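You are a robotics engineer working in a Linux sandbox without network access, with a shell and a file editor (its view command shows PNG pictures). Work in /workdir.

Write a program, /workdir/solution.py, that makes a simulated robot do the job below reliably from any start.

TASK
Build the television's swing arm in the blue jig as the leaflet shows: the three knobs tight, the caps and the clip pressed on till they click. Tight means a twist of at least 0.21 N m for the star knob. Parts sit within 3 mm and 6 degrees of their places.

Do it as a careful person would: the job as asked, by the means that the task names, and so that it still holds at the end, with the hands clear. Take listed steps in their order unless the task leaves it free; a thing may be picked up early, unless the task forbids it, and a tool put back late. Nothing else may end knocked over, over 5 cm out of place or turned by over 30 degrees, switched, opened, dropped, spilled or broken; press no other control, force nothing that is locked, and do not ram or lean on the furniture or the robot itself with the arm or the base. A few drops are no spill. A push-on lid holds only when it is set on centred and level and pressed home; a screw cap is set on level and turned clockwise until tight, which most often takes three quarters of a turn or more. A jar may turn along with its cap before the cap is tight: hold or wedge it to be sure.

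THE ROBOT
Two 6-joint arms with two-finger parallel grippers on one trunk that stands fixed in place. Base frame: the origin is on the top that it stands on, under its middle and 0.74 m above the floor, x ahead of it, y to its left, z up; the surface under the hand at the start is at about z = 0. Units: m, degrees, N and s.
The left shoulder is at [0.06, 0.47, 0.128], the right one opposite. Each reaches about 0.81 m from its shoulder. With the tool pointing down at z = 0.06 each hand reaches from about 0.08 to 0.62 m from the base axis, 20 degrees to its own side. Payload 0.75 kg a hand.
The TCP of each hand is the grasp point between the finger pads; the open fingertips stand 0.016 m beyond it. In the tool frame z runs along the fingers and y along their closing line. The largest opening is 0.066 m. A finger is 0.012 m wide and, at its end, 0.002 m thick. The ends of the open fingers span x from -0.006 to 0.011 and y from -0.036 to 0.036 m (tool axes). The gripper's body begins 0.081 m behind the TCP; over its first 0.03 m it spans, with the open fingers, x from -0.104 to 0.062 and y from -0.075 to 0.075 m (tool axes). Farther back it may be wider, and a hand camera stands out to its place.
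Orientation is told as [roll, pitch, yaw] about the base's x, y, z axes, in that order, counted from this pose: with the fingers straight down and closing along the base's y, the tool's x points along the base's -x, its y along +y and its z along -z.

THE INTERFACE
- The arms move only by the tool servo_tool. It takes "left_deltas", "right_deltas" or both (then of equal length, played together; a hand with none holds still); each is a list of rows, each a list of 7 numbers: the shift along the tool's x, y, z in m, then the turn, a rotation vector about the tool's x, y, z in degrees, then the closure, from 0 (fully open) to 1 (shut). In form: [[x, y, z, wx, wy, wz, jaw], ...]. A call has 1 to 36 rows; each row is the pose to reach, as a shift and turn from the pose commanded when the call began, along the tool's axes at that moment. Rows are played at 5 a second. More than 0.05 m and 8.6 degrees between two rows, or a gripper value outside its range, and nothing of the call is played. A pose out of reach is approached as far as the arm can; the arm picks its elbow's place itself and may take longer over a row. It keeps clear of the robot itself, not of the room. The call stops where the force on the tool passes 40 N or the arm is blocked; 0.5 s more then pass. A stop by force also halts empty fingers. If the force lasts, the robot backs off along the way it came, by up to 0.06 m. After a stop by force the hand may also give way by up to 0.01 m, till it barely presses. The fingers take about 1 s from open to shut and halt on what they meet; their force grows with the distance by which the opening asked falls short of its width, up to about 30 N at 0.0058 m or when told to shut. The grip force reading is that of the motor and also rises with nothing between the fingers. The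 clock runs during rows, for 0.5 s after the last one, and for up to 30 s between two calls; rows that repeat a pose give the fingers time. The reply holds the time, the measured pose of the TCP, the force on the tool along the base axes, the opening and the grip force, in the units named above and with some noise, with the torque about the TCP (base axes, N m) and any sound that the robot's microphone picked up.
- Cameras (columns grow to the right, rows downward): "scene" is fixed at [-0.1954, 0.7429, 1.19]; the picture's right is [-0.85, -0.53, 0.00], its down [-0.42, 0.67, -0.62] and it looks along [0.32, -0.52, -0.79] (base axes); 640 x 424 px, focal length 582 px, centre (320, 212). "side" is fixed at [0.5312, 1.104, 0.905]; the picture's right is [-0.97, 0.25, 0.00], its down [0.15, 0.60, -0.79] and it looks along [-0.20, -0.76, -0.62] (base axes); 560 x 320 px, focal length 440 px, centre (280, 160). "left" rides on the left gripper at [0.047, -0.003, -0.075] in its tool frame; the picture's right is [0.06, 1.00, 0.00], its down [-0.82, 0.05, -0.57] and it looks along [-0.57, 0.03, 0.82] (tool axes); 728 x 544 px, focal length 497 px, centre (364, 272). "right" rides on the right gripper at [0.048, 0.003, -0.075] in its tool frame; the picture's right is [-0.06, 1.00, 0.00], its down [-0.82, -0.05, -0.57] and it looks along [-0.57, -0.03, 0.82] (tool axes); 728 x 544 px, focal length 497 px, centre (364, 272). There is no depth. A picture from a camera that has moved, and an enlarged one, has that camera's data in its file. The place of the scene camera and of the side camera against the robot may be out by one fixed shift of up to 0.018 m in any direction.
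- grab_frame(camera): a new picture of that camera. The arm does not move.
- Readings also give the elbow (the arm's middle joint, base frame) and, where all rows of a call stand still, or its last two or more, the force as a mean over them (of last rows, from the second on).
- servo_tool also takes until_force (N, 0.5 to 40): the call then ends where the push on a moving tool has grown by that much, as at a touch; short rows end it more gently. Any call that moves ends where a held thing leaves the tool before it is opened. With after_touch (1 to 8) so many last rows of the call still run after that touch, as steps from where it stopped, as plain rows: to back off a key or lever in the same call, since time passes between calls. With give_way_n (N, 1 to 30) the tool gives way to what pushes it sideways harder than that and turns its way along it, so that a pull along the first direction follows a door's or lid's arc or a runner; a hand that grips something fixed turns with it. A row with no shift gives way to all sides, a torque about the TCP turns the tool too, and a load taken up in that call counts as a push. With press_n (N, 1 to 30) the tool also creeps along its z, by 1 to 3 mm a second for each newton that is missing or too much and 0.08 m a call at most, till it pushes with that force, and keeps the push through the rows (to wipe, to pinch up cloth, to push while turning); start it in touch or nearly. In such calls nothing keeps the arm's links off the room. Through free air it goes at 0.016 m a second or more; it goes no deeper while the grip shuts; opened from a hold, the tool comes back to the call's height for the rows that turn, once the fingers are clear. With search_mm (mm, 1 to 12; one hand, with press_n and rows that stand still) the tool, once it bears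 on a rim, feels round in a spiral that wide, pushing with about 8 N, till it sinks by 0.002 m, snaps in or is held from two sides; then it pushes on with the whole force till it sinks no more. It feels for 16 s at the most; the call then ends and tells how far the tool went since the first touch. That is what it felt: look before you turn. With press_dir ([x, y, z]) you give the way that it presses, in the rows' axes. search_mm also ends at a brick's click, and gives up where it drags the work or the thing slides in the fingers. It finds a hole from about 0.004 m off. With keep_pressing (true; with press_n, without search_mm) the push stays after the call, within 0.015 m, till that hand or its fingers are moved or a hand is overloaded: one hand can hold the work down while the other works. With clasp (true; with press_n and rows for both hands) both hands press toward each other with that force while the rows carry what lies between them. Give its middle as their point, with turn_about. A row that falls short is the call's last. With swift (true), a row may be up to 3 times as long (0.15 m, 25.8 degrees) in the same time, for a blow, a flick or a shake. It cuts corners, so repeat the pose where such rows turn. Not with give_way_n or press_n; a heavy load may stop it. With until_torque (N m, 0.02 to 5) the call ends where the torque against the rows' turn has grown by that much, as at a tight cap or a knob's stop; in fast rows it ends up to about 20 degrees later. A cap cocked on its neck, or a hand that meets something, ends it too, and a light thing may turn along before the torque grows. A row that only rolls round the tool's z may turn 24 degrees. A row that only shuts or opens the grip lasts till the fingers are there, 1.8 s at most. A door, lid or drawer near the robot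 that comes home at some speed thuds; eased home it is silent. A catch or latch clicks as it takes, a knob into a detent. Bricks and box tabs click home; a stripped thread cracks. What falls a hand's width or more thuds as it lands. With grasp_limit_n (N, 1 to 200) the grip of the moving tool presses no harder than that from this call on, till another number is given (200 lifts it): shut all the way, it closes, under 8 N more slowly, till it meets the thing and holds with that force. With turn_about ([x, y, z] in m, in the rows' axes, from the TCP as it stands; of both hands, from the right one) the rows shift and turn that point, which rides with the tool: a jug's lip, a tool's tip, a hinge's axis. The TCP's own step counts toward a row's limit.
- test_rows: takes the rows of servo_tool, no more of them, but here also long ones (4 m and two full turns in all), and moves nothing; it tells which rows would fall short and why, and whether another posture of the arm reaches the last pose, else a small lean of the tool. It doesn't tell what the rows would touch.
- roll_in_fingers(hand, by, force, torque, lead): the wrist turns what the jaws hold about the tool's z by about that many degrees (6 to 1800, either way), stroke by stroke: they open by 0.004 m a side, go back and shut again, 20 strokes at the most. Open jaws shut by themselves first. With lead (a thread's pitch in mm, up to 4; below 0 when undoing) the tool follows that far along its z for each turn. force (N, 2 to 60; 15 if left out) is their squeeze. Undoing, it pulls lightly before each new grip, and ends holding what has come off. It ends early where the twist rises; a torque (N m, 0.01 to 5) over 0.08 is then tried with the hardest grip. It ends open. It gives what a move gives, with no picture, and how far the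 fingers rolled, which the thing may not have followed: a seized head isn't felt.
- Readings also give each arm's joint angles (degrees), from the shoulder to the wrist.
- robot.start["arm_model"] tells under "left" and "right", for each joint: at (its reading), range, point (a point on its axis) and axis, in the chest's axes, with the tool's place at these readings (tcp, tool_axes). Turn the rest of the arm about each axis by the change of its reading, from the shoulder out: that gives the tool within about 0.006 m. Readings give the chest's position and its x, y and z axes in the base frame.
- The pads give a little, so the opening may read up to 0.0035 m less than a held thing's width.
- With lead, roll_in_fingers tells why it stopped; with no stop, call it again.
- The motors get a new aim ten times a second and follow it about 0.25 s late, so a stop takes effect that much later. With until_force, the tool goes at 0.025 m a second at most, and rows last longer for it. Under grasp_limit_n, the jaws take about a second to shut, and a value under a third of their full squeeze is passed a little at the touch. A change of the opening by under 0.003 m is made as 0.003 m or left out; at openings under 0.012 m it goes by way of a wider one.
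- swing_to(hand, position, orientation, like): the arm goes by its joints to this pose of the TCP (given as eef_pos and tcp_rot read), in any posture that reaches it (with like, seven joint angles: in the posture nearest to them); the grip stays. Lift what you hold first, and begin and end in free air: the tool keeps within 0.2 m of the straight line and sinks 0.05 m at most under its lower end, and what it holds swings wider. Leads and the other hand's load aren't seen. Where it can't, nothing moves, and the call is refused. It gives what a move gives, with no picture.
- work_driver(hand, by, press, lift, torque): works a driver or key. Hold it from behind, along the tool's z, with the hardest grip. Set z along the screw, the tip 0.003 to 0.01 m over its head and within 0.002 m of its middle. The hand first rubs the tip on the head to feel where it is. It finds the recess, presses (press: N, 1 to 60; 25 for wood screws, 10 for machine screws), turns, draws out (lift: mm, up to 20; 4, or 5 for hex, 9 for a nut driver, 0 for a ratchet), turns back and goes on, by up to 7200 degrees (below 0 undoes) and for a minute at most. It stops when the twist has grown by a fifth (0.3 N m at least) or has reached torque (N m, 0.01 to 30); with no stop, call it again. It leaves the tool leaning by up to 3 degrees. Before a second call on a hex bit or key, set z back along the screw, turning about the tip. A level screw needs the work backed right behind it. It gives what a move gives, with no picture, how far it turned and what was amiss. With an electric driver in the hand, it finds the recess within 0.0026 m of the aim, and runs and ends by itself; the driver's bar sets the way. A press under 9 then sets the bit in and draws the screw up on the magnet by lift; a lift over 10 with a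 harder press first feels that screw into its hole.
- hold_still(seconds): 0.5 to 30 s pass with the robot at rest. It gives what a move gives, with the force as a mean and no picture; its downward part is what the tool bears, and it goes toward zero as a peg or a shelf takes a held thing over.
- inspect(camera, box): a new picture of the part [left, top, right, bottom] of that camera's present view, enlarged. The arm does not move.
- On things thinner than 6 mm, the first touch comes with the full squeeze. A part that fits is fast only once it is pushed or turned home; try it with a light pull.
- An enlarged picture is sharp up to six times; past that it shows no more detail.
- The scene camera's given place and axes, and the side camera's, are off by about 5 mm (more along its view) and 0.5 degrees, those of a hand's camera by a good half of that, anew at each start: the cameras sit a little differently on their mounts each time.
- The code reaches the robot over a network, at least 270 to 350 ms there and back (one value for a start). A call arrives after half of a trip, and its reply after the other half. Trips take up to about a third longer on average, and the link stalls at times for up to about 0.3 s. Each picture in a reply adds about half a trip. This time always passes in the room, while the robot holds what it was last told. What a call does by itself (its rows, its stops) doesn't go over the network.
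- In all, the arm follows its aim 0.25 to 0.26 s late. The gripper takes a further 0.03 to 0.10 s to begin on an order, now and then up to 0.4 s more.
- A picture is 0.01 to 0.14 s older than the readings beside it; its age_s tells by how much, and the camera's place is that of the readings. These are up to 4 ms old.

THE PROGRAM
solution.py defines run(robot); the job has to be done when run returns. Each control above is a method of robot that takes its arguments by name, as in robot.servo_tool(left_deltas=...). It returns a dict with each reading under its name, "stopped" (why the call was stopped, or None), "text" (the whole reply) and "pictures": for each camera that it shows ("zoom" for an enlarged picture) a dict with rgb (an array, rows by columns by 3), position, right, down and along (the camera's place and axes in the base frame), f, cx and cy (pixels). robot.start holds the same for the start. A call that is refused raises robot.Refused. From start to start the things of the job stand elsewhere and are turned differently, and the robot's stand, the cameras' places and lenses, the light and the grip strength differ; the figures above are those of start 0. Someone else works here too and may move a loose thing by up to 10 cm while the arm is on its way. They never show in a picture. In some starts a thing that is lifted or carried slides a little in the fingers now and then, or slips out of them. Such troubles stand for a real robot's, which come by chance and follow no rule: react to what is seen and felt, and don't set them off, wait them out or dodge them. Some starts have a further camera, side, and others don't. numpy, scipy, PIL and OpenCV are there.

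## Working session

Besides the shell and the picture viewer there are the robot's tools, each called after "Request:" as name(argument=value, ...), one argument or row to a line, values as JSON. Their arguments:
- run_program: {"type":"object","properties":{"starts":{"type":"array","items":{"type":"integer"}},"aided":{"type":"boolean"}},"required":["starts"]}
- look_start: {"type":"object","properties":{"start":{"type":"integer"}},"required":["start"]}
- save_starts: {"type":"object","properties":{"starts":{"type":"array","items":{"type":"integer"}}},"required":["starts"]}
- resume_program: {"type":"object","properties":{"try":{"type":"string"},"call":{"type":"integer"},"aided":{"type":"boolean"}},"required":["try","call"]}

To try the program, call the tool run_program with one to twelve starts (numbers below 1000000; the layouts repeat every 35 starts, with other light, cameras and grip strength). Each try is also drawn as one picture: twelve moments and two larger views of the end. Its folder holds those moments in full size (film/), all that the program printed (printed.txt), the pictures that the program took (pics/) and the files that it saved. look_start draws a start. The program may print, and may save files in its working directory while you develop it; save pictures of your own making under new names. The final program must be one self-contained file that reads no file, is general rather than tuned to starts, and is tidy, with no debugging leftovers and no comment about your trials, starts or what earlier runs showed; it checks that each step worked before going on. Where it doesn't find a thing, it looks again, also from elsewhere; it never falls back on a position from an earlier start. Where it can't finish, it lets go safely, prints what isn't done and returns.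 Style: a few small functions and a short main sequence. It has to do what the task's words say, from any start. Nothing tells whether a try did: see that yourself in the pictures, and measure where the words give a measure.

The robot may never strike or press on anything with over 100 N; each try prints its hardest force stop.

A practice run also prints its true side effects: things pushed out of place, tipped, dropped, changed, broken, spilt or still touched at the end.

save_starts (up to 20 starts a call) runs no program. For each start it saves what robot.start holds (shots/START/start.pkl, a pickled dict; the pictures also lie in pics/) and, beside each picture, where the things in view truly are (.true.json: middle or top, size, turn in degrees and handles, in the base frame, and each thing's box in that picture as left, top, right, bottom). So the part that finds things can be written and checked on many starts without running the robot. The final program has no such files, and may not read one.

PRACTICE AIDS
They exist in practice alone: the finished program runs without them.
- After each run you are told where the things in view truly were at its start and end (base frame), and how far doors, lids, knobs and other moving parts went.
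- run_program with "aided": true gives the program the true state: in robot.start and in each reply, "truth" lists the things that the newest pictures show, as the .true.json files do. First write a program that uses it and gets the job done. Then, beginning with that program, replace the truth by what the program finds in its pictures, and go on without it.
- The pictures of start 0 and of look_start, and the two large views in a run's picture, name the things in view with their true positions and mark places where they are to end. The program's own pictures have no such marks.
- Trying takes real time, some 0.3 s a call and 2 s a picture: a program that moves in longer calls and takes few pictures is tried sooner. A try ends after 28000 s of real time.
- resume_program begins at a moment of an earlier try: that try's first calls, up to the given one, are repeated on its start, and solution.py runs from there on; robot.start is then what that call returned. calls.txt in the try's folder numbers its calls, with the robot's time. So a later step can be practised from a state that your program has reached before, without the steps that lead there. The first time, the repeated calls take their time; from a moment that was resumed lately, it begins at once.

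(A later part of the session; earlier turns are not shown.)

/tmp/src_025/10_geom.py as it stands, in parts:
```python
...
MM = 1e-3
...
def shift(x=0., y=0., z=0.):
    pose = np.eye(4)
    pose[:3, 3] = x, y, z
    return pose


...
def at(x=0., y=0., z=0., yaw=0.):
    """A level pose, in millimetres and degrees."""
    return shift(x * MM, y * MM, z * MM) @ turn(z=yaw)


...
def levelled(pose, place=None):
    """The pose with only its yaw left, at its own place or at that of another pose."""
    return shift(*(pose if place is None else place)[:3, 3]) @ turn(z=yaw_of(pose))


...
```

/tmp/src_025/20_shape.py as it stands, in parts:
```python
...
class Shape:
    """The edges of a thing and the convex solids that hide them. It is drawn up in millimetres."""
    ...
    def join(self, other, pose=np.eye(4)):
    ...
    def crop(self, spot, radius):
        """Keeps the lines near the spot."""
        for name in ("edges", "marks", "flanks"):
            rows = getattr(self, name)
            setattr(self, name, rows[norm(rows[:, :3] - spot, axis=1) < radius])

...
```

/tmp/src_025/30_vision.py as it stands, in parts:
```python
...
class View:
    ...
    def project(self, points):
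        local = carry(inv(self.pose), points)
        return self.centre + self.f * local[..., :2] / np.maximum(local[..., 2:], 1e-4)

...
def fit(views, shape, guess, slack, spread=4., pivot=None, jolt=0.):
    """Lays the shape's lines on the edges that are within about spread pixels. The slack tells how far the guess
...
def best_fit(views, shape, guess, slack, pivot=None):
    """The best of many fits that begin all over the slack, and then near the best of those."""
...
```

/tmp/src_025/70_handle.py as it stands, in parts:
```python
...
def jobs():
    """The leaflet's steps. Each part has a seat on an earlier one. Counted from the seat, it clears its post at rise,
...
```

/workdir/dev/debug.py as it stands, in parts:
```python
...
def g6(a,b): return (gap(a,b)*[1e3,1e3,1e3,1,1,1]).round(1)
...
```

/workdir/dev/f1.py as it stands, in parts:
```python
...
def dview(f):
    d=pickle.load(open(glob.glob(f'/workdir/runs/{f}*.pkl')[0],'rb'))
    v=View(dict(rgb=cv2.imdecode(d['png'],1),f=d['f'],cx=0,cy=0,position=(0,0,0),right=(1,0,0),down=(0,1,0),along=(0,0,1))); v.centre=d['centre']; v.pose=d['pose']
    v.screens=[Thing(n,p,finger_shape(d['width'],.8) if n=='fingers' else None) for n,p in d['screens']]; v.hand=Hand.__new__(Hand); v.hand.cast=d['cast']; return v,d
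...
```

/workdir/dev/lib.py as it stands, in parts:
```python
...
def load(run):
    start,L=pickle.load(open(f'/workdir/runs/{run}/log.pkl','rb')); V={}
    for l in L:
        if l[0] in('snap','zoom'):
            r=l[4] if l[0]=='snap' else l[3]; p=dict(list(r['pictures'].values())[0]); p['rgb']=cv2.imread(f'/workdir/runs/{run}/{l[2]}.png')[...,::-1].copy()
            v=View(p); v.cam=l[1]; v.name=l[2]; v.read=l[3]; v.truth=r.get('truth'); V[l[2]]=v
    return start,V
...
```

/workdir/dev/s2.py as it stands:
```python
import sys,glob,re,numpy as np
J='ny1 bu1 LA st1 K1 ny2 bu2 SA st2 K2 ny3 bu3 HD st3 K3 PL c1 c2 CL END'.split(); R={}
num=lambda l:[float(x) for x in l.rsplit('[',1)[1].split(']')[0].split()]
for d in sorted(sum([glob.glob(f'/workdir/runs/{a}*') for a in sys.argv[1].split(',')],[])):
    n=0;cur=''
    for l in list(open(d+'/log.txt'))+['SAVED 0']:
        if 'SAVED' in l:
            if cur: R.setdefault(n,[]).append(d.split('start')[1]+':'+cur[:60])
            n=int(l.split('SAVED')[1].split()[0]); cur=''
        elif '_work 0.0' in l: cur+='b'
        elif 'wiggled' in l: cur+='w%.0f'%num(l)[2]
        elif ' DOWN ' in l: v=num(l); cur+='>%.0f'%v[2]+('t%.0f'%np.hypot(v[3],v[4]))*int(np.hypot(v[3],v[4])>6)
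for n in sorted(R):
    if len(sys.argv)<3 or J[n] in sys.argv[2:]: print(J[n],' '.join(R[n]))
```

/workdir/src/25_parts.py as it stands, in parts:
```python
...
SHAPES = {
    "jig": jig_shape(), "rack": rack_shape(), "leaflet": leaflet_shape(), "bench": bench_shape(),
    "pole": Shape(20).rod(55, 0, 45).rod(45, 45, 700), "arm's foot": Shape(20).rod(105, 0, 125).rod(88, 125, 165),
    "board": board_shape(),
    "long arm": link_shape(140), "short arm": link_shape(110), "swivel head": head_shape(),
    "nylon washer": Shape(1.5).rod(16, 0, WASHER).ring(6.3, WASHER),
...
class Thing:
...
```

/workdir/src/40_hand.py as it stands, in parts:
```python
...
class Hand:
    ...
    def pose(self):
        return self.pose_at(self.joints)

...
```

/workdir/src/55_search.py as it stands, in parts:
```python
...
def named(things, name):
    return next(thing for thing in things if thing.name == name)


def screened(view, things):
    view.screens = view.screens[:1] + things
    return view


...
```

```bash
cd /workdir && cat dev/lib.py dev/e1.py dev/e3.py dev/ed.py dev/p1.py dev/f1.py
```

```text
import glob, pickle, json, sys, os, time
sys.path.insert(0,'/workdir/dev')
for f in sorted(glob.glob('/workdir/src/*.py')): exec(compile(open(f).read(),f,'exec'))
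from mont import mont
LOG=SHOW=TRUE=lambda *a,**k:None
np.set_printoptions(suppress=True,linewidth=200,precision=4)
def load(run):
    start,L=pickle.load(open(f'/workdir/runs/{run}/log.pkl','rb')); V={}
    for l in L:
        if l[0] in('snap','zoom'):
            r=l[4] if l[0]=='snap' else l[3]; p=dict(list(r['pictures'].values())[0]); p['rgb']=cv2.imread(f'/workdir/runs/{run}/{l[2]}.png')[...,::-1].copy()
            v=View(p); v.cam=l[1]; v.name=l[2]; v.read=l[3]; v.truth=r.get('truth'); V[l[2]]=v
    return start,V
def draw(view,items,crop=True,size=None,pad=15):
    pts=[view.trace(view.lines(s,T),T)[0] for s,T in items]; allp=np.concatenate(pts); H,W=view.rgb.shape[:2]
    x0,y0,w,h=0,0,W,H
    if crop and len(allp):
        c=(allp.min(0)+allp.max(0))/2; e=(allp.max(0)-allp.min(0))+2*pad; w=max(e[0],e[1]*4/3); h=w*3/4; x0,y0=c[0]-w/2,c[1]-h/2
    k=(size or 728)/w
    im=cv2.warpAffine(np.ascontiguousarray(view.rgb[...,::-1]),np.array([[k,0,-x0*k],[0,k,-y0*k]]),(int(w*k+.5),int(h*k+.5)),flags=cv2.INTER_CUBIC)
    im=(255*(im/255.)**.7).astype(np.uint8)
    for p,col in zip(pts,[(0,255,0),(255,0,255),(255,255,0),(0,255,255)]*9):
        for u,v in p: cv2.circle(im,(int((u-x0)*k*16),int((v-y0)*k*16)),10,col,-1,cv2.LINE_AA,4)
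    return im
def refine(make,par,free,obs,rounds=(3,2,1.5,1,1)):
    """obs: list of [view,pose,slack]; joint fit of shape parameters and per-view poses"""
    from scipy.spatial import cKDTree
    par=dict(par); p0=dict(par); prior=[o[1].copy() for o in obs]; n=len(free)
    for sp in rounds:
        cache={}
        N=n+6*len(obs); A=np.eye(N); b=np.zeros(N); A[:n,:n]/=4; b[:n]=-np.array([par[k]-p0[k] for k in free])/4; sc=[]
        for i,(v,T,sl) in enumerate(obs):
            kw=getattr(v,'kw',{})
            if str(kw) not in cache: cache[str(kw)]=make(**{**par,**kw}),[make(**{**par,**kw,k:par[k]+.05}) for k in free]
            S,Sd=cache[str(kw)]; ln=v.lines(S,T)
            if len(ln[0])<8: sc.append(0); continue
            J,off,w=edge_terms(v,ln,T,sp); scale=np.array(sl)*([MM]*3+[np.pi/180]*3); Jp=np.zeros((len(off),n)); sc.append(w.mean())
            for j,D in enumerate(Sd):
                P,t=D.outline(carry(inv(T),v.pose[:3,3])); _,idx=cKDTree(np.c_[P,t*.01]).query(np.c_[ln[0],ln[1]*.01])
                d=P[idx]-ln[0]; tm=unit(t[idx]+ln[1]); d-=tm*(d*tm).sum(1,keepdims=True); d[norm(d,axis=1)>.4*MM]=0
                Jp[:,j]=(J[:,:3]*d).sum(1)/.05
            Jf=np.c_[Jp,J*scale]; ix=np.r_[:n,n+6*i:n+6*i+6]
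            A[np.ix_(ix,ix)]+=Jf.T*w@Jf; b[ix]+=Jf.T*w@off
            b[ix[n:]]-=gap(np.eye(4),inv(prior[i])@T)/MM**np.array([1,1,1,0,0,0])/sl
        x=np.linalg.solve(A,b)
        for j,k in enumerate(free): par[k]+=x[j]
        for i,o in enumerate(obs):
            s=x[n+6*i:n+6*i+6]*o[2]; o[1]=o[1]@shift(*s[:3]*MM)@turn(*s[3:])
    print({k:round(float(par[k]),2) for k in free},np.round(sc[:12],2))
    return par

import inspect
def defaults(f): return {k:p.default for k,p in inspect.signature(f).parameters.items()}
DOWN_=turn(y=180)
def tool_of(r,side):
    T=shift(*r[side+'_eef_pos']); T[:3,:3]=Rotation.from_euler('xyz',r[side+'_tcp_rot'],degrees=True).as_matrix(); return T@DOWN_
def g6(a,b): return gap(a,b)*[1e3,1e3,1e3,1,1,1]
def load_survey(run):
    out,truth=pickle.load(open(f'/workdir/runs/{run}/survey.pkl','rb')); hands=[]; views={}
    for side,o in out.items():
        h=Hand.__new__(Hand); h.side=side; h.shoulder=o.get('shoulder',np.array([.06,.47 if side=='left' else -.47,.128])); h.flaws=np.zeros(12); h.drift=np.eye(4); h.eye=h.mount=o['mount']; h.part=None; h.width=OPEN
        vs=[]
        for png,j in o['views']:
            v=View(dict(rgb=cv2.imdecode(png,1),f=o.get('f',497),cx=364,cy=272,position=(0,0,0),right=(1,0,0),down=(0,1,0),along=(0,0,1)))
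            v.joints=j; v.fingers=finger_shape(OPEN,.8); v.hand=h; vs.append(h.placed(v))
        h.joints=j; hands.append(h); views[h]=vs
    return hands,views,truth
def calibrated(run):
    hands,V,truth=load_survey(run); views=sum(V.values(),[])
    for h in hands: find_eye(h,V[h]); [h.placed(v) for v in V[h]]
    return hands,views,find_jig(hands,views),truth
def mosaic(views,frame=np.eye(4),xr=(-.15,.85),yr=(-1,1),res=.003):
    G=np.mgrid[xr[1]:xr[0]:-res,yr[1]:yr[0]:-res,0:1].transpose(1,2,3,0)[:,:,0]; G=carry(frame,G); im=np.zeros(G.shape,np.uint8); best=np.full(G.shape[:2],9.)
    for v in views:
        d=norm(G-v.pose[:3,3],axis=2); ok=d<best; ok[ok]=v.shows(G[ok]); c,r=v.project(G[ok]).round().astype(int).T; im[ok]=v.rgb[r,c,::-1]; best[ok]=d[ok]
    return im
RUNS=['011_start%d'%k for k in(0,3,5,8,11,12,21,22)]+['010_start16','010_start26']
def offline_cell(run):
    f=f'/tmp/cell_{run}.pkl'
    if not os.path.exists(f):
        hands,views,jig,truth=calibrated(run); pickle.dump(([h.__dict__ for h in hands],[(t.name,t.pose) for t in find_things(views,find_furniture(hands,views,jig))]),open(f,'wb'))
    hs,ts=pickle.load(open(f,'rb')); c=Cell.__new__(Cell); c.hands=[Hand.__new__(Hand) for _ in hs]
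    for h,d in zip(c.hands,hs): h.__dict__=d; h.home=shift(.3, h.shoulder[1] * .95, HIGH) @ DOWN
    c.things=[Thing(*t) for t in ts]; c.built=c.things[:1]; return c
def surveyed(run):
    """calibrated views (cached), furniture, truth"""
    f=f'/tmp/cal_{run}.pkl'; hands,V,truth=load_survey(run); views=sum(V.values(),[])
    if not os.path.exists(f):
        for h in hands: find_eye(h,V[h]); [h.placed(v) for v in V[h]]
        furn=find_furniture(hands,views,find_jig(hands,views)); pickle.dump(([(h.flaws,h.eye,h.cast) for h in hands],[(t.name,t.pose) for t in furn]),open(f,'wb'))
    hs,ts=pickle.load(open(f,'rb'))
    for h,d in zip(hands,hs): h.flaws,h.eye,h.cast=d; [h.placed(v) for v in V[h]]
    return views,[Thing(*t) for t in ts],truth
def kept(f):
    d=pickle.load(open(f,'rb')); vs=[]
    for e in d['views']:
        v=View(dict(rgb=cv2.imdecode(e['png'],1),f=e['f'],cx=0,cy=0,position=(0,0,0),right=(1,0,0),down=(0,1,0),along=(0,0,1))); v.centre=e['centre']; v.pose=e['pose']
        v.screens=[Thing(n,p,finger_shape(e['width'],.8)) for n,p in e['screens']]; v.hand=next((u.hand for u in vs if (u.hand.cast==e['cast']).all()),Hand.__new__(Hand)); v.hand.cast=e['cast']; vs.append(v)
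    return vs,[Thing(*t) for t in d['things']],d['truth']
def first_state(run):
    fs=sorted(glob.glob(f'/workdir/runs/{run}/state/*.pkl'),key=lambda f:int(os.path.basename(f)[:-4]))
    return [Thing(*t) for t in pickle.load(open(fs[0],'rb'))['things']] if fs else offline_cell(run).things
def state(run,call):
    d=pickle.load(open(f'/workdir/runs/{run}/state/{call}.pkl','rb'))
    c=Cell.__new__(Cell); c.things=[Thing(*t) for t in d['things']]; c.built=[c.things[i] for i in d['built']]; c.hands=[]; c.furniture=[t for t in c.things if t.name not in KINDS and t.name!='jig']
    for h in d['hands']: c.hands.append(Hand.__new__(Hand)); c.hands[-1].__dict__={**h,'part':None}
    c.mishaps=[]
    return c
from f1 import *
import re
J='ny1 bu1 LA st1 K1 ny2 bu2 SA st2 K2 ny3 bu3 HD st3 K3 PL c1 c2 CL END'.split()
def cases(prefix):
  for d in sorted(glob.glob(f'/workdir/runs/{prefix}*')):
    run=d.split('/')[-1]; cur=[]; n=0; true=None
    for l in open(d+'/log.txt'):
        m=re.match(r'\[(\d+) ',l)
        if not m: continue
        c=int(m[1])
        if '_held' in l: tag=l.split()[2]; true=None
        if ' TRUE ' in l: true=np.array(eval(re.search(r'\[-?[\d.]+, -?[\d.]+, -?[\d.]+\]',l)[0]))
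        if '_work' in l and true is not None: cur.append((f'{run}/dbg/{c:03d}{tag}',f'{run}/dbg/{c:03d}{l.split()[2]}',true,float(l.split()[3])))
        if 'SAVED' in l:
            for x in cur: yield (n,*x,true)
            cur=[]; n=int(l.split('SAVED')[1].split()[0])
if __name__=='__main__':
  jobs_=list(jobs()); R={}
  for n,fh,fw,th,score,tf in cases(sys.argv[1]):
    if tf is None or score==0: continue
    job=jobs_[n]; dh=pickle.load(open(f'/workdir/runs/{fh}.pkl','rb')); dw=pickle.load(open(f'/workdir/runs/{fw}.pkl','rb'))
    mid=SHAPES[job.name].middle; nom=dict(dw['built'][::-1])[job.base]@job.seat; seat=dw['items'][0][1]@nom
    eh=carry(dh['items'][0][1],mid)-th; es=carry(seat,mid)-tf; en=carry(nom,mid)-tf
    y=dh['tool'][:3,1]; F=np.array([np.cross(y,UP),y,UP])
    if norm(en)<.01: R.setdefault(n,[]).append(np.r_[en,F@eh,F@es,F@(es-eh),score/1e3]*1e3)
  np.set_printoptions(precision=1,formatter=dict(float=lambda x:'%5.1f'%x))
  print('nominal-true | held err | seat err | rel')
  for n in sorted(R): a=np.array(R[n]); print(J[n].ljust(3),len(a),np.median(a,0),'sd',a[:,9:12].std(0))
from e1 import *
jobs_=list(jobs()); R={}
opts=eval(sys.argv[2])
for n,fh,fw,th,score,tf in cases(sys.argv[1]):
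    if tf is None or score==0: continue
    job=jobs_[n]; dh=pickle.load(open(f'/workdir/runs/{fh}.pkl','rb')); v,dw=dview(fw)
    built=[Thing(*dw['built'][0])]
    for j,(nm,P) in zip(jobs_,dw['built'][1:]): built.append(Thing(nm,levelled(P,named(built,j.base).pose@j.seat)))
    mid=SHAPES[job.name].middle; nom=named(built,job.base).pose@job.seat
    if norm(carry(nom,mid)-tf)>.004: continue
    work=Shape()
    for t in built[built.index(named(built,job.base)):]: work.join(t.shape,t.pose)
    work.crop(nom[:3,3],.06); eh=carry(dh['items'][0][1],mid)-th; y=dh['tool'][:3,1]; F=np.array([np.cross(y,UP),y,UP])
    R.setdefault(n,[]).append(np.concatenate([F@(carry(best_fit([v],work,np.eye(4),o,shift(*nom[:3,3]))[0]@nom,mid)-tf-eh) for o in opts])*1e3)
np.set_printoptions(formatter=dict(float=lambda x:'%5.1f'%x))
for n in sorted(R): a=np.array(R[n]); print(J[n].ljust(3),'%2d'%len(a),np.mean(a,0),'sd',a.std(0))
a=np.concatenate(list(R.values())); np.set_printoptions(formatter=dict(float=lambda x:'%5.2f'%x)); print('rms',np.sqrt((a**2).mean(0)),'max',abs(a).max(0))
def sub(f,a,b,c=1):
    f=path(f); s=open(f).read(); assert a in s,(f,a); open(f,'w').write(s.replace(a,b,c))
def path(f):
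    import glob
    return glob.glob(f'/workdir/src/{f}_*.py')[0] if isinstance(f,int) else '/workdir/'+f
def between(f,a,b,new):
    f=path(f); s=open(f).read(); i=s.index(a); j=s.index(b,i+1) if b else len(s); open(f,'w').write(s[:i]+new+s[j:])
import lib
from lib import *
def say(*a): a[0]=='step' and print(a[1],a[2][0],round(a[3],1),a[4][:1],'%d>%d'%(a[6],a[8]),*(a[7][:2]*100).astype(int) if not a[4] else '',end=' | ')
lib.LOG=say
first=int(sys.argv[1])
for run in sys.argv[2:] or RUNS:
    c=offline_cell(run); print('\n',run,end=' ')
    for n,job in enumerate(jobs()):
        t=time.time(); goal=named(c.built,job.base).pose@job.seat; ts=[x for x in c.others(*c.built) if x.name==job.name]
        try:
          for k in range(4*(n>=first)):
            s=next_step(c,ts,goal,job.rise+.018); s.thing.move_to(s.end); ts=[s.thing]
            if s.final: break
        except (Trouble,IndexError) as e: print('FAIL',job.name,'tabdown'*bool(ts and ts[0].pose[2,0]>0),end=' ')
        if ts: ts[0].move_to(goal); c.built.append(ts[0])
        if time.time()-t>8: print('%ds'%(time.time()-t),end=' ')
from lib import *
def dview(f):
    d=pickle.load(open(glob.glob(f'/workdir/runs/{f}*.pkl')[0],'rb'))
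    v=View(dict(rgb=cv2.imdecode(d['png'],1),f=d['f'],cx=0,cy=0,position=(0,0,0),right=(1,0,0),down=(0,1,0),along=(0,0,1))); v.centre=d['centre']; v.pose=d['pose']
    v.screens=[Thing(n,p,finger_shape(d['width'],.8) if n=='fingers' else None) for n,p in d['screens']]; v.hand=Hand.__new__(Hand); v.hand.cast=d['cast']; return v,d
if __name__=='__main__':
  ims=[]
  for f in sys.argv[1:]:
    v,d=dview(f); n,P=d['items'][0]; t=time.time()
    Q,s=best_fit([v],SHAPES[n],P,np.array([2,.4,2,1,5,2]),d['tool']@PAD); print(f,s,g6(P,Q),time.time()-t); ims.append(draw(v,[(SHAPES[n],Q)],True,500))
  mont(ims)
```

```bash
cd /workdir && python3 dev/sm.py 025 | cut -c1-420; python3 dev/s2.py 025 | cut -c1-260 | head -60
```

```text
025_start1 [4] LA@133:ww K1@205:rw{272 has got lost}rwwww{404 not go on}{408 has got lost}wwww{474 not go on}{478 has got lost} !!<run_path>.Lost: the knob has got lost
025_start2 [19] ny1@54:r{75 has got lost}w st1@219:rwwS{277 has got lost}w ny2@417:wF bu2@438:{445 has got lost}w HD@650:rw{690 does not reach}{694 has got lost}w PL@795:rFFFST{829 has got lost}rw c2@921:wwww{984 not go on}{990 has got lost}rw OK
025_start4 [10] LA@115:ww K1@188:{190 has got lost}w ny3@419:www{477 has got lost}{585 is in sight}{635 is in sight}{685 is in sight}{735 is in sight} !!<run_path>.Trouble: no nylon washer is in sight
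025_start6 [10] ny1@54:r{81 has got lost}w K2@394:wwF ny3@466:w{513 has got lost}{573 has got lost}{682 is in sight}{684 has got lost}{792 is in sight} !!<run_path>.Trouble: no nylon washer is in sight
025_start10 [7] ny1@54:r{75 has got lost}w ny2@314:wF SA@358:rB{361 is held up}r{372 has got lost}r{432 has got lost}r{494 has got lost}r{554 has got lost} !!<run_path>.Lost: the short arm has got lost
025_start16 [14] ny3@432:ww K3@560:r{571 has got lost}r{632 has got lost}r{693 has got lost}r{753 has got lost}r{813 has got lost} !!<run_path>.Lost: the knob has got lost
025_start18 [19] LA@101:ww SA@289:w{332 not go home}w{375 not go home}w ny3@515:wF{538 is held up}{542 has got lost}w OK
025_start29 [19] LA@116:ww K1@189:r{209 has got lost}rw SA@367:S{375 has got lost}w ny3@505:wFw st3@609:wF K3@633:rwF PL@714:owFFwF c2@807:wFPFwFwF{858 is held up}FP{859 is held up}F{860 is held up}{864 has got lost}w OK
025_start31 [13] st2@318:w{350 has got lost}wwFwFFF{478 not go home}w ny3@540:wwww{603 not go on}{607 has got lost}w HD@706:rw{766 not go home}w st3@790:{792 has got lost}{900 is in sight}{950 is in sight}{1000 is in sight}{1050 is in sight} !!<run_path>.Trouble: no steel washer is in sight
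025_start34 [15] ny1@54:wFwFwFFwFF{108 not go on}{112 has got lost}w LA@216:ww st1@248:wF ny2@341:w{383 not go home}w PL@759:rrwwF{832 is held up}F{833 is held up}F{834 is held up}F{835 is held up}F{836 is held up} !!<run_path>.Trouble: the right arm is held up
ny1 1:w-5>0 10:w-6>1 16:w-6>0 18:w-7>9>2 2:w-5>0 29:w-4>16>1 31:w-5>-0 34:w2>5t7>5w-3>5>5w-9>6>6w-7>5>5w-5>12>0 4:w-5>1 6:w-5>1
bu1 1:w-4>0 10:w-5>1 16:w-8>2 18:w-6>0 2:w-5>-1 29:w-5>1 31:w-4>-0 34:w-5>0 4:w-5>0 6:w-4>4
LA 1:bw-4>21t10bw-4>-0 10:w-2>1 16:bw-7>-0 18:w-4>20t9w-6>-5 2:bw-5>19t9>0 29:w-4>22t10w-5>22t9>1 31:w4>0 34:w-4>22t12w-6>-2 4:bw-3>22t10bw-6>1 6:bw-3>-1
st1 1:w-5>-1 10:w-7>0 16:w-7>1 18:w-5>5 2:w-1>14t17>13t18w-0>15>7w-6>1 29:w-5>0 31:w-2>-1 34:w2>2 4:w-4>0 6:w-3>0
K1 1:w-7>9w2>18w3>19w2>19w3>20w2>18w2>19w3>20w3>20 10:w-5>7 16:w-5>7 18:w-4>10 2:w0>10 29:w-4>8 31:w-4>6 34:w-6>7 4:w-5>8 6:w-5>6
ny2 10:w3>3 16:w-8>2 18:w-6>1t8 2:w2>4 29:w-9>2 31:w-7>14>4 34:w2>2w-6>1 4:w-4>18>4 6:w3>3
bu2 10:w-3>-0 16:w-6>3 18:w-4>15>-1 2:w-6>-1 29:w-7>-0 31:w-6>-1 34:w-4>-3 4:w0>2 6:w-6>-1
SA 16:bw-2>-1 18:bw-6>1bw-7>2bw-6>3 2:bw-4>-2 29:bw-3>1 31:bw-3>-2 34:bw-7>-2 4:bw0>2 6:bw-4>-2
st2 16:w-2>1 18:w-6>-1 2:w-6>4 29:w3>4 31:w-1>2w2>7>7w-6>6>6w-7>5>5w2>3 34:w1>2 4:w-1>2 6:w5>1
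K2 16:w-6>6 18:w-7>9 2:w-4>8 29:w-5>7 31:w-7>8 34:w-6>6 4:w-6>7 6:w-4>15w-3>8
ny3 16:w-9>5>7w-7>6>5 18:w-7>20t13>12t13w-5>1t7 2:w-5>3 29:w1>28t31>28t31w-5>5>5 31:w1>6>7t6w-6>9>6w-10>8>10w-7>10w-7>4 34:w-6>4 4:w-1>5>7w-7>6>6w-4>4t8 6:w-5>6t8>4
bu3 16:w-4>11>0 18:w2>0 2:w-8>0 29:w-6>-0 31:w-5>4 34:w-6>-0
HD 16:w-7>0 18:w2>-1 2:w1>14t8w0>9>2 29:w-6>-0 31:w-0>10>0w0>8>0 34:w0>1
st3 16:w-8>3 18:w-2>3 2:w0>3 29:w-3>0 34:w-1>3
K3 18:w-8>8 2:w-3>7 29:w-3>7 34:w-7>9
PL 18:w-6>1 2:w2>6>2 29:w-1>8>6w2>4 34:w2>21w-7>8>6
c1 18:w-6>3 2:w-7>3 29:w-6>4
c2 18:w3>3 2:w-1>15t9w2>11t9>11t10w5>16t10>16t10w5>17t9w0>1 29:w1>10t26>12t24w10>29t26w8>19w-5>3
CL 18:w-4>1 2:w-7>4 29:w-5>0
```

```bash
cd /workdir && cat dev/sm.py dev/s2.py dev/lg.sh dev/rep.sh dev/v12.sh dev/p2.py; ls runs | tail -30
```

```text
import sys,glob,re
J='ny1 bu1 LA st1 K1 ny2 bu2 SA st2 K2 ny3 bu3 HD st3 K3 PL c1 c2 CL END'.split()
for d in sorted(sum([glob.glob(f'/workdir/runs/{a}*') for a in sys.argv[1:]],[]),key=lambda d:(d.split('_')[0],int(d.split('start')[1]))):
    out=[];cur='';last=0;n=0
    for l in open(d+'/log.txt'):
        m=re.match(r'\[(\d+) ',l); c=int(m[1]) if m else c
        if 'SAVED' in l:
            n=int(l.split('SAVED')[1].split()[0])
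            if n and cur.strip('r') not in('w',''): out.append(f'{J[n-1]}@{last}:{cur}')
            cur='';last=c
        elif ' step ' in l and 'final' not in l: cur+='r'
        elif 'wiggled' in l: cur+='w'
        elif 'TROUBLE' in l: cur+='{%d %s}'%(c,' '.join(l.split()[-3:]))
        elif 'STOPPED' in l and 'force on the tool passed' in l: cur+='F'
        elif 'left the tool' in l: cur+='S'
        elif 'blocked' in l: cur+='B'
        elif 'thud' in l: cur+='T'
        elif 'pop' in l: cur+='P'
        elif 'regrip' in l: cur+='g'
        elif 'turn over' in l: cur+='o'
        elif re.match(r'\S*(Error|Trouble|Refused|Lost|Stop)',l): cur+=' !!'+l.strip()[-70:]
    print(d.split('/')[-1],f'[{n}]',' '.join(out),f'{J[n]}@{last}:{cur}' if cur or n<19 else 'OK')
import sys,glob,re,numpy as np
J='ny1 bu1 LA st1 K1 ny2 bu2 SA st2 K2 ny3 bu3 HD st3 K3 PL c1 c2 CL END'.split(); R={}
num=lambda l:[float(x) for x in l.rsplit('[',1)[1].split(']')[0].split()]
for d in sorted(sum([glob.glob(f'/workdir/runs/{a}*') for a in sys.argv[1].split(',')],[])):
    n=0;cur=''
    for l in list(open(d+'/log.txt'))+['SAVED 0']:
        if 'SAVED' in l:
            if cur: R.setdefault(n,[]).append(d.split('start')[1]+':'+cur[:60])
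            n=int(l.split('SAVED')[1].split()[0]); cur=''
        elif '_work 0.0' in l: cur+='b'
        elif 'wiggled' in l: cur+='w%.0f'%num(l)[2]
        elif ' DOWN ' in l: v=num(l); cur+='>%.0f'%v[2]+('t%.0f'%np.hypot(v[3],v[4]))*int(np.hypot(v[3],v[4])>6)
for n in sorted(R):
    if len(sys.argv)<3 or J[n] in sys.argv[2:]: print(J[n],' '.join(R[n]))
#!/bin/bash
# lg.sh RUN from to [grep -v pattern]
awk -v a=${2:-0} -v b=${3:-99999} '/^\[[0-9]+ /{n=substr($1,2)+0} n>=a && n<=b' /workdir/runs/$1/log.txt | grep -vE "changed by as much|^ +[~^]+$|^  File|^    |${4:-zzzz}" | sed -E 's/ +/ /g; s/\[ /[/g; s/^\[([0-9]+) [0-9]+s\]/\1/; s/stopped in row [0-9]+ \([a-z]+ hand\)://' | cut -c1-190
#!/bin/bash
# rep.sh RUN side from to
awk -v a=$3 -v b=$4 '$1>=a && $1<=b' /workdir/runs/$1/replies.txt | python3 -c "
import sys,re
s='$2'; o='left' if s=='right' else 'right'
for l in sys.stdin:
    p=[x.strip() for x in l.split('|')]
    p=[x.replace(s+'_','') for x in p if x and not x.startswith((o,'chest')) and 'elbow' not in x and 'joints allow' not in x]
    print(re.sub(r\"'press_dir': \[[^]]*\]\",'',' | '.join(p))[:${5:-420}])
"
#!/bin/bash
cd /workdir/dev; export OMP_NUM_THREADS=1; python3 v12.py 0 > /tmp/a0 2>&1 & python3 v12.py 1 > /tmp/a1 2>&1; wait; cat /tmp/a0 /tmp/a1 | sed 's/MISSING \[\]//; s/low {}//'
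import lib
from lib import *
lib.LOG=lambda *a: a[0]=='turn over' and print(*a,end=' ')
for run in sys.argv[1:] or RUNS:
    c=offline_cell(run); print('\n',run,end=' ')
    for n,job in enumerate(list(jobs())[:15]):
        goal=named(c.built,job.base).pose@job.seat; ts=[x for x in c.others(*c.built) if x.name==job.name]
        if ts: ts[0].move_to(goal); c.built.append(ts[0])
    ts=[x for x in c.things if x.name=='plate']; t=time.time()
    if ts and ts[0].pose[2,0]>.3:
        try: h,g,a,b=plan_turn_over(c,ts[0]); print(h.joints_for(a).round(),h.joints_for(b).round(),a[:3,3],b[:3,3],(b@inv(g))[2,0].round(2),end=' ')
        except Trouble as e: print(e,ts[0].middle,end=' ')
        print(round(time.time()-t),'s',end='')
017_start8
018_start12
018_start3
018_start7
019_start12
020_start12
021_start7
022_start7
023_start7
024_start11
024_start13
024_start15
024_start17
024_start19
024_start20
024_start23
024_start26
024_start27
024_start9
025_start1
025_start10
025_start16
025_start18
025_start2
025_start29
025_start31
025_start34
025_start4
025_start6
026_start16
```

```bash
cd /workdir/dev && cat > e4.py <<'EOF'
from e1 import *
jobs_=list(jobs()); R={}
def test(f,neg):
    v,d=dview(f); n=len(d['built'])-1; job=jobs_[n]; S=SHAPES[job.name]
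    built=[Thing(*d['built'][0])]
    for j,(nm,P) in zip(jobs_,d['built'][1:]): built.append(Thing(nm,levelled(P,named(built,j.base).pose@j.seat)))
    nom=named(built,job.base).pose@job.seat
    parts=built[built.index(named(built,job.base)):]; rest=[t for t in built if t not in parts]
    if neg:
        dh=pickle.load(open(glob.glob('/workdir/runs/'+f[:-6]+'?_held.pkl')[0],'rb')); rest.append(Thing(*dh['items'][0]))
    work=Shape().join(S,nom)
    for t in parts: work.join(t.shape,t.pose)
    work.crop(nom[:3,3],.036 if job.name=='cap' else .06)
    move,sc=best_fit([screened(v,rest)],work,np.eye(4),(2,2,.3,.3,.3,1.5),shift(*nom[:3,3])); seat=move@nom
    screened(v,rest+[Thing(t.name,move@t.pose) for t in parts])
    home=max((fit([v],S,seat@at(z=z,yaw=yaw),(.7,.7,.7,.5,.5,5),3,seat) for yaw in ((0,20,40) if job.name=='knob' else (0,)) for z in {0,job.proud/MM}),key=second)
    hung=max((best_fit([v],S,g,(2,2,4,5,5,5),g) for g in (shift(z=job.edge/2)@seat,shift(z=job.edge)@seat)),key=second)
    return n,sc,home[1],hung[1],g6(seat,home[0]),g6(seat,hung[0])
k=int(sys.argv[2]); out=[]
for tag in ('sits','work')[k:k+1]:
  for f in sorted(glob.glob(f'/workdir/runs/{sys.argv[1]}*/dbg/*_{tag}.pkl')):
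    f=f[len('/workdir/runs/'):-4]
    try: out.append((f,*test(f,k)))
    except Exception as e: print(f,e)
pickle.dump(out,open(f'/tmp/e4_{k}.pkl','wb'))
EOF
export OMP_NUM_THREADS=1; time (python3 e4.py 025 0 & python3 e4.py 025 1; wait)
cat > e5.py <<'EOF'
import pickle,numpy as np
J='ny1 bu1 LA st1 K1 ny2 bu2 SA st2 K2 ny3 bu3 HD st3 K3 PL c1 c2 CL END'.split()
P,N=[pickle.load(open(f'/tmp/e4_{k}.pkl','rb')) for k in(0,1)]
for n in range(19):
    p=[x for x in P if x[1]==n]; q=[x for x in N if x[1]==n]
    print(J[n].ljust(3),'POS',' '.join('%d/%d'%(x[3]*100,x[4]*100) for x in sorted(p,key=lambda x:x[3])[:9]),'| NEG',' '.join('%d/%d'%(x[3]*100,x[4]*100) for x in sorted(q,key=lambda x:-x[3])[:6]),'maxhung %d'%(100*max([x[4] for x in q]+[0])))
EOF
python3 e5.py
```

```text
ny1 POS 74/84 74/86 77/90 77/86 77/78 78/79 78/85 79/85 80/89 | NEG 42/66 39/19 38/57 34/51 32/56 32/48 maxhung 66
bu1 POS 68/27 72/72 73/47 75/72 76/76 77/73 78/75 78/69 79/77 | NEG 32/31 18/23 18/42 16/36 16/40 15/38 maxhung 45
LA  POS 17/69 51/63 60/51 64/59 65/67 66/49 69/68 71/61 71/54 | NEG 57/60 54/65 52/55 49/58 46/64 42/42 maxhung 65
st1 POS 77/86 79/54 81/83 82/84 84/91 85/85 85/96 86/89 86/96 | NEG 30/77 29/58 27/84 27/68 27/83 26/59 maxhung 84
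K1  POS 60/29 61/67 66/68 67/70 68/68 68/71 69/40 69/73 70/75 | NEG 72/57 72/49 71/50 70/47 69/47 68/51 maxhung 57
ny2 POS 70/83 71/80 71/83 73/83 75/83 76/70 76/84 79/79 79/81 | NEG 65/68 61/63 60/25 60/32 59/61 58/66 maxhung 68
bu2 POS 68/50 68/65 70/42 72/30 73/29 74/52 76/45 77/76 77/31 | NEG 24/32 23/68 22/42 22/34 19/40 17/28 maxhung 68
SA  POS 41/62 41/62 49/39 50/49 51/64 51/62 52/64 55/64 56/63 | NEG 47/58 46/59 44/55 44/61 43/48 43/51 maxhung 61
st2 POS 46/66 54/68 57/65 63/73 64/64 66/73 67/64 70/75 78/40 | NEG 75/75 74/73 72/75 36/37 25/30 23/68 maxhung 75
K2  POS 69/69 70/71 74/31 77/79 80/83 81/81 82/83 83/83 | NEG 24/34 23/33 22/35 21/25 20/24 20/31 maxhung 35
ny3 POS 57/58 64/65 64/87 65/75 66/69 67/67 67/79 69/71 69/76 | NEG 89/84 78/83 78/82 76/80 73/77 72/74 maxhung 84
bu3 POS 68/69 69/70 72/73 75/75 76/76 78/68 | NEG 34/26 15/39 15/40 14/36 13/21 11/18 maxhung 40
HD  POS 58/74 59/53 70/70 70/72 73/73 75/76 77/79 79/79 79/83 | NEG 33/38 32/50 30/37 29/35 28/35 28/36 maxhung 50
st3 POS 73/76 79/80 80/85 81/85 82/83 | NEG 24/58 24/51 24/53 19/47 19/45 maxhung 58
K3  POS 65/34 69/70 71/74 75/77 83/84 | NEG 24/26 21/24 21/30 17/27 maxhung 30
PL  POS 42/62 52/52 55/63 | NEG 48/70 40/59 30/51 28/51 24/36 22/39 maxhung 70
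c1  POS 70/87 80/79 92/94 | NEG 23/77 14/62 14/65 maxhung 77
c2  POS 77/84 82/86 86/90 | NEG 53/56 49/87 45/59 44/84 42/55 37/86 maxhung 87
CL  POS 64/65 66/67 71/72 | NEG 15/40 15/40 11/29 maxhung 40
real	1m46.410s
user	3m28.161s
sys	0m0.567s
```

```bash
cd /workdir/dev && cat > e6.py <<'EOF'
import pickle,numpy as np
np.set_printoptions(precision=1,suppress=True)
J='ny1 bu1 LA st1 K1 ny2 bu2 SA st2 K2 ny3 bu3 HD st3 K3 PL c1 c2 CL END'.split()
P,N=[pickle.load(open(f'/tmp/e4_{k}.pkl','rb')) for k in(0,1)]
for x in N:
    if x[1] in(5,10): print('N',J[x[1]],x[0],np.round(x[2:5],2)*100,x[5][:3])
for x in P:
    if x[1] in(5,10,15) or x[3]<.56: print('P',J[x[1]],x[0],np.round(x[2:5],2)*100,x[5][:3],x[6])
EOF
python3 e6.py
```

```text
N ny2 025_start10/dbg/326b_work [58. 48. 49.] [-0.  -0.6 -0.6]
N ny2 025_start16/dbg/264b_work [55. 58. 66.] [-0.8 -0.5  0.6]
N ny3 025_start16/dbg/443b_work [49. 55. 67.] [-0.3 -0.5  0.3]
N ny3 025_start16/dbg/456b_work [47. 66. 66.] [-0.4 -0.7  0.3]
N ny2 025_start18/dbg/244b_work [53. 60. 61.] [-0.  -0.  -0.5]
N ny3 025_start18/dbg/526b_work [57. 89. 84.] [-0.1 -0.1 -0.1]
N ny3 025_start18/dbg/612b_work [62. 72. 74.] [-0.2  0.3 -0.1]
N ny2 025_start2/dbg/428b_work [51. 42. 33.] [ 0.  -0.2 -0.5]
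N ny3 025_start2/dbg/612b_work [53. 61. 65.] [-0.  -0.1 -0. ]
N ny2 025_start29/dbg/330b_work [61. 60. 32.] [-0.5 -0.3  0.4]
N ny3 025_start29/dbg/517b_work [60. 63. 72.] [-0.5 -0.2  0.3]
N ny3 025_start29/dbg/529b_work [58.  0. 52.] [0. 0. 0.]
N ny2 025_start31/dbg/240b_work [55. 61. 63.] [-0.7 -0.5  0.8]
N ny3 025_start31/dbg/551b_work [54. 68. 68.] [-0.4 -0.6  0.2]
N ny3 025_start31/dbg/567b_work [60. 76. 80.] [-0.  -0.2  0. ]
N ny3 025_start31/dbg/581b_work [60. 79. 84.] [-0.1 -0.2  0.2]
N ny3 025_start31/dbg/595b_work [60. 78. 83.] [-0.1 -0.2  0.2]
N ny3 025_start31/dbg/673b_work [56. 56. 66.] [-0.6 -0.3 -0.3]
N ny2 025_start34/dbg/353b_work [63. 66. 68.] [-0.1 -0.1 -0. ]
N ny2 025_start34/dbg/392b_work [61. 55. 67.] [ 0.2 -0.5  0.3]
N ny3 025_start34/dbg/571b_work [54. 68. 73.] [-0.1 -0.1  0.1]
N ny2 025_start4/dbg/262b_work [60. 61. 25.] [-0.1 -0.1 -0.3]
N ny3 025_start4/dbg/431b_work [61. 65. 70.] [ 0.  -0.  -0.2]
N ny3 025_start4/dbg/446b_work [60. 65. 69.] [-0.2 -0.3 -0.5]
N ny3 025_start4/dbg/459b_work [58. 68. 70.] [-0.2 -0.3 -0.3]
N ny2 025_start6/dbg/316b_work [54. 49. 33.] [-0.6 -0.6 -0. ]
N ny3 025_start6/dbg/477b_work [62. 74. 78.] [-0.3 -0.2 -0.1]
P ny2 025_start10/dbg/336a_sits [73. 79. 80.] [-0.  -0.1  0.1] [-0.1 -0.3  0.4 -1.1  0.2 -0. ]
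P LA 025_start16/dbg/137a_sits [26. 18. 69.] [ 0.5 -0.2 -0.2] [-1.7  0.1  0.2  0.6  0.  -0.3]
P ny2 025_start16/dbg/275a_sits [61. 76. 85.] [-0.1  0.   0.2] [-0.1  0.1  0.1  5.2 -1.9 -0. ]
P ny2 025_start16/dbg/283a_sits [59. 76. 70.] [-0.2 -0.   0.3] [-0.1  0.1  0.3 10.  -3.8 -0.1]
P ny2 025_start16/dbg/291a_sits [63. 81. 52.] [-0.2 -0.1  0.3] [-0.3 -1.9  5.7  0.6 -4.4 -0. ]
P SA 025_start16/dbg/336a_sits [83. 49. 39.] [-1.2  1.5  0.5] [ 0.2 -1.4 -1.2 -2.7 -1.4  0.5]
P ny3 025_start16/dbg/470a_sits [58. 71. 73.] [-0.1 -0.   0.6] [-0.2 -0.   0.8  3.1 -4.   0. ]
P ny3 025_start16/dbg/479a_sits [54. 67. 69.] [ 0.1 -0.1 -0.2] [ 0.1  0.  -0.3  1.5 -0.2 -0.5]
P LA 025_start18/dbg/134a_sits [52. 52. 63.] [ 0.1 -0.3  0.6] [-1.9  0.1  0.9  0.7  6.3 -1.7]
P ny2 025_start18/dbg/256a_sits [71. 85. 87.] [-0.   0.1  0.4] [ 0.   0.1  0.3 -6.2 -1.3  0. ]
P ny2 025_start18/dbg/265a_sits [71. 87. 87.] [-0.   0.1  0.3] [-0.   0.2  0.4  0.2  0.2  0. ]
P SA 025_start18/dbg/322a_sits [80. 51. 63.] [ 0.3  0.9 -0.7] [-1.3  2.9  3.5  1.5  0.5 -0.5]
P SA 025_start18/dbg/332a_sits [90. 53. 65.] [-0.4  1.5  0.3] [-1.8  3.   3.8  1.4  0.8 -0.1]
P SA 025_start18/dbg/365a_sits [82. 56. 64.] [ 0.4  0.5 -0.4] [-1.   1.8  4.6  2.   1.1 -0.4]
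P ny3 025_start18/dbg/625a_sits [60. 66. 76.] [ 0.3 -0.   0.5] [ 1.   1.5  3.5  1.8 -0.5  0. ]
P ny3 025_start18/dbg/635a_sits [67. 72. 80.] [ 0.1 -0.   0.3] [ 0.4  0.8  1.8 -0.4  1.4 -0. ]
P ny3 025_start18/dbg/644a_sits [62. 68. 80.] [-0.   0.4  1.8] [-0.8 -0.4  0.3  0.2 -0.1 -0. ]
P PL 025_start18/dbg/809a_sits [46. 55. 63.] [0.3 0.3 0.2] [ 0.3  0.2 -0.2 -0.2  0.5 -0.1]
P ny2 025_start2/dbg/438a_sits [64. 81. 30.] [-0.2 -0.4  0.9] [-1.  -0.6  6.3 -5.4 16.7  0. ]
P ny3 025_start2/dbg/625a_sits [54. 57. 59.] [-0.2  0.2 -0.1] [-1.2 -1.7  4.5  2.8  5.6 -0. ]
P PL 025_start2/dbg/887a_sits [49. 53. 52.] [ 0.6  0.6 -0.3] [ 0.7  0.9  1.3  1.1 -1.8  0.4]
P ny2 025_start29/dbg/342a_sits [70. 87. 28.] [-0.1  0.1 -0.2] [ 0.5  2.1  8.7 -6.2  7.1  0.1]
P ny3 025_start29/dbg/545a_sits [65. 68. 68.] [0.  0.  0.1] [ 0.  -0.1  0.2 -0.2  0.2 -0. ]
P PL 025_start29/dbg/774a_sits [54. 42. 63.] [0.4 0.4 0.1] [ 0.9  0.8  0.3 -0.2 -0.3  1.2]
P ny2 025_start31/dbg/256a_sits [60. 79. 82.] [-0.2 -0.2  0.7] [-0.2 -0.3  0.6  7.3 -2.6 -0. ]
P SA 025_start31/dbg/306a_sits [88. 42. 62.] [-0.3  1.2  0.2] [-1.8  3.4  3.3  1.5  0.7 -0.2]
P SA 025_start31/dbg/318a_sits [88. 42. 63.] [-0.5  1.5  0.1] [-2.   3.6  4.5  2.2  1.1 -0.1]
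P st2 025_start31/dbg/343a_sits [58. 46. 66.] [ 0.2 -0.1  0.4] [ 0.  -5.8 11.7 -5.7  0.4 -0. ]
P st2 025_start31/dbg/468a_sits [46. 55. 68.] [-0.  -1.2  2.4] [-0.1 -2.5  5.4 -1.3 -0.9  0. ]
P ny3 025_start31/dbg/684a_sits [56. 69. 72.] [ 0.2 -0.3 -0.3] [ 0.2 -0.2 -0.5  1.  -0.6  0. ]
P ny2 025_start34/dbg/363a_sits [62. 81. 85.] [-0.2  0.1  0.5] [-0.   0.2  0.5  3.8 -4.9  2.7]
P ny2 025_start34/dbg/373a_sits [58. 75. 84.] [0.2 0.  0.6] [ 0.2  0.1  0.5  4.9 -1.1  0. ]
P ny2 025_start34/dbg/383a_sits [60. 73. 83.] [-0.1 -0.1  0.7] [-0.1 -0.1  0.6  5.5 -3.5 -0. ]
P ny2 025_start34/dbg/404a_sits [56. 70. 84.] [-0.3 -0.2  0.9] [-0.4 -0.4  0.9  4.9 -4.8  1.6]
P ny2 025_start34/dbg/413a_sits [59. 72. 84.] [-0.2 -0.1  0.6] [-0.3 -0.2  0.3  4.9 -5.3  0. ]
P ny2 025_start34/dbg/420a_sits [59. 71. 81.] [-0.3 -0.1  0.6] [-0.3 -0.2  0.2  5.4 -5.8  0. ]
P ny3 025_start34/dbg/584a_sits [56. 69. 77.] [ 0.1 -0.2  1.8] [ 0.3 -0.4  3.  -2.5 -3.   0. ]
P ny3 025_start34/dbg/595a_sits [54. 64. 66.] [ 0.2  0.  -0.1] [ 0.1 -0.1  0.3  5.7 -0.1  0.1]
P ny2 025_start4/dbg/275a_sits [66. 80. 32.] [ 0.4  0.4 -0.8] [ 0.6  2.7  5.  -7.2  1.1 -1.3]
P SA 025_start4/dbg/319a_sits [91. 51. 65.] [-0.2  1.5  0.3] [-1.5  1.4 -0.   0.5  0.1  0.1]
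P ny3 025_start4/dbg/470a_sits [64. 73. 78.] [-0.   0.3  0.2] [ 0.   0.1  0.1 -2.1 -1.5 -0. ]
P ny2 025_start6/dbg/326a_sits [64. 84. 61.] [-0.2  0.1 -0.1] [-0.3 -0.5  2.7  2.4 -0.8 -0. ]
P SA 025_start6/dbg/371a_sits [91. 50. 50.] [-0.5  1.1  0.4] [-0.3  0.6  0.6 -0.4 -0.6  0.1]
P ny3 025_start6/dbg/494a_sits [70. 65. 87.] [-0.1 -0.3  1.1] [-0.1 -0.8  3.  -1.6 -2.3 -0.4]
P ny3 025_start6/dbg/506a_sits [68. 71. 82.] [ 0.   0.  -0.2] [-0.4 -1.2  3.1  2.3 -1.4 -0.5]
```

```bash
cd /workdir/dev && cat > e7.py <<'EOF'
from f1 import *
ims=[]
for f in '025_start18/dbg/526b_work 025_start31/dbg/581b_work 025_start6/dbg/477b_work 025_start34/dbg/353b_work 025_start18/dbg/635a_sits 025_start31/dbg/684a_sits 025_start6/dbg/506a_sits 025_start34/dbg/420a_sits'.split():
    v,d=dview(f); n=len(d['built'])-1; job=list(jobs())[n]; nom=dict(d['built'][::-1])[job.base]@job.seat
    c=v.project(nom[:3,3]); k=400/260
    ims.append(cv2.warpAffine(np.ascontiguousarray(v.rgb[...,::-1]),np.array([[k,0,-(c[0]-130)*k],[0,k,-(c[1]-110)*k]]),(400,340),flags=cv2.INTER_CUBIC))
cv2.imwrite('/workdir/view/a.png',np.vstack([np.hstack(ims[:4]),np.hstack(ims[4:])]))
EOF
python3 e7.py
```

```text
(no output)
```

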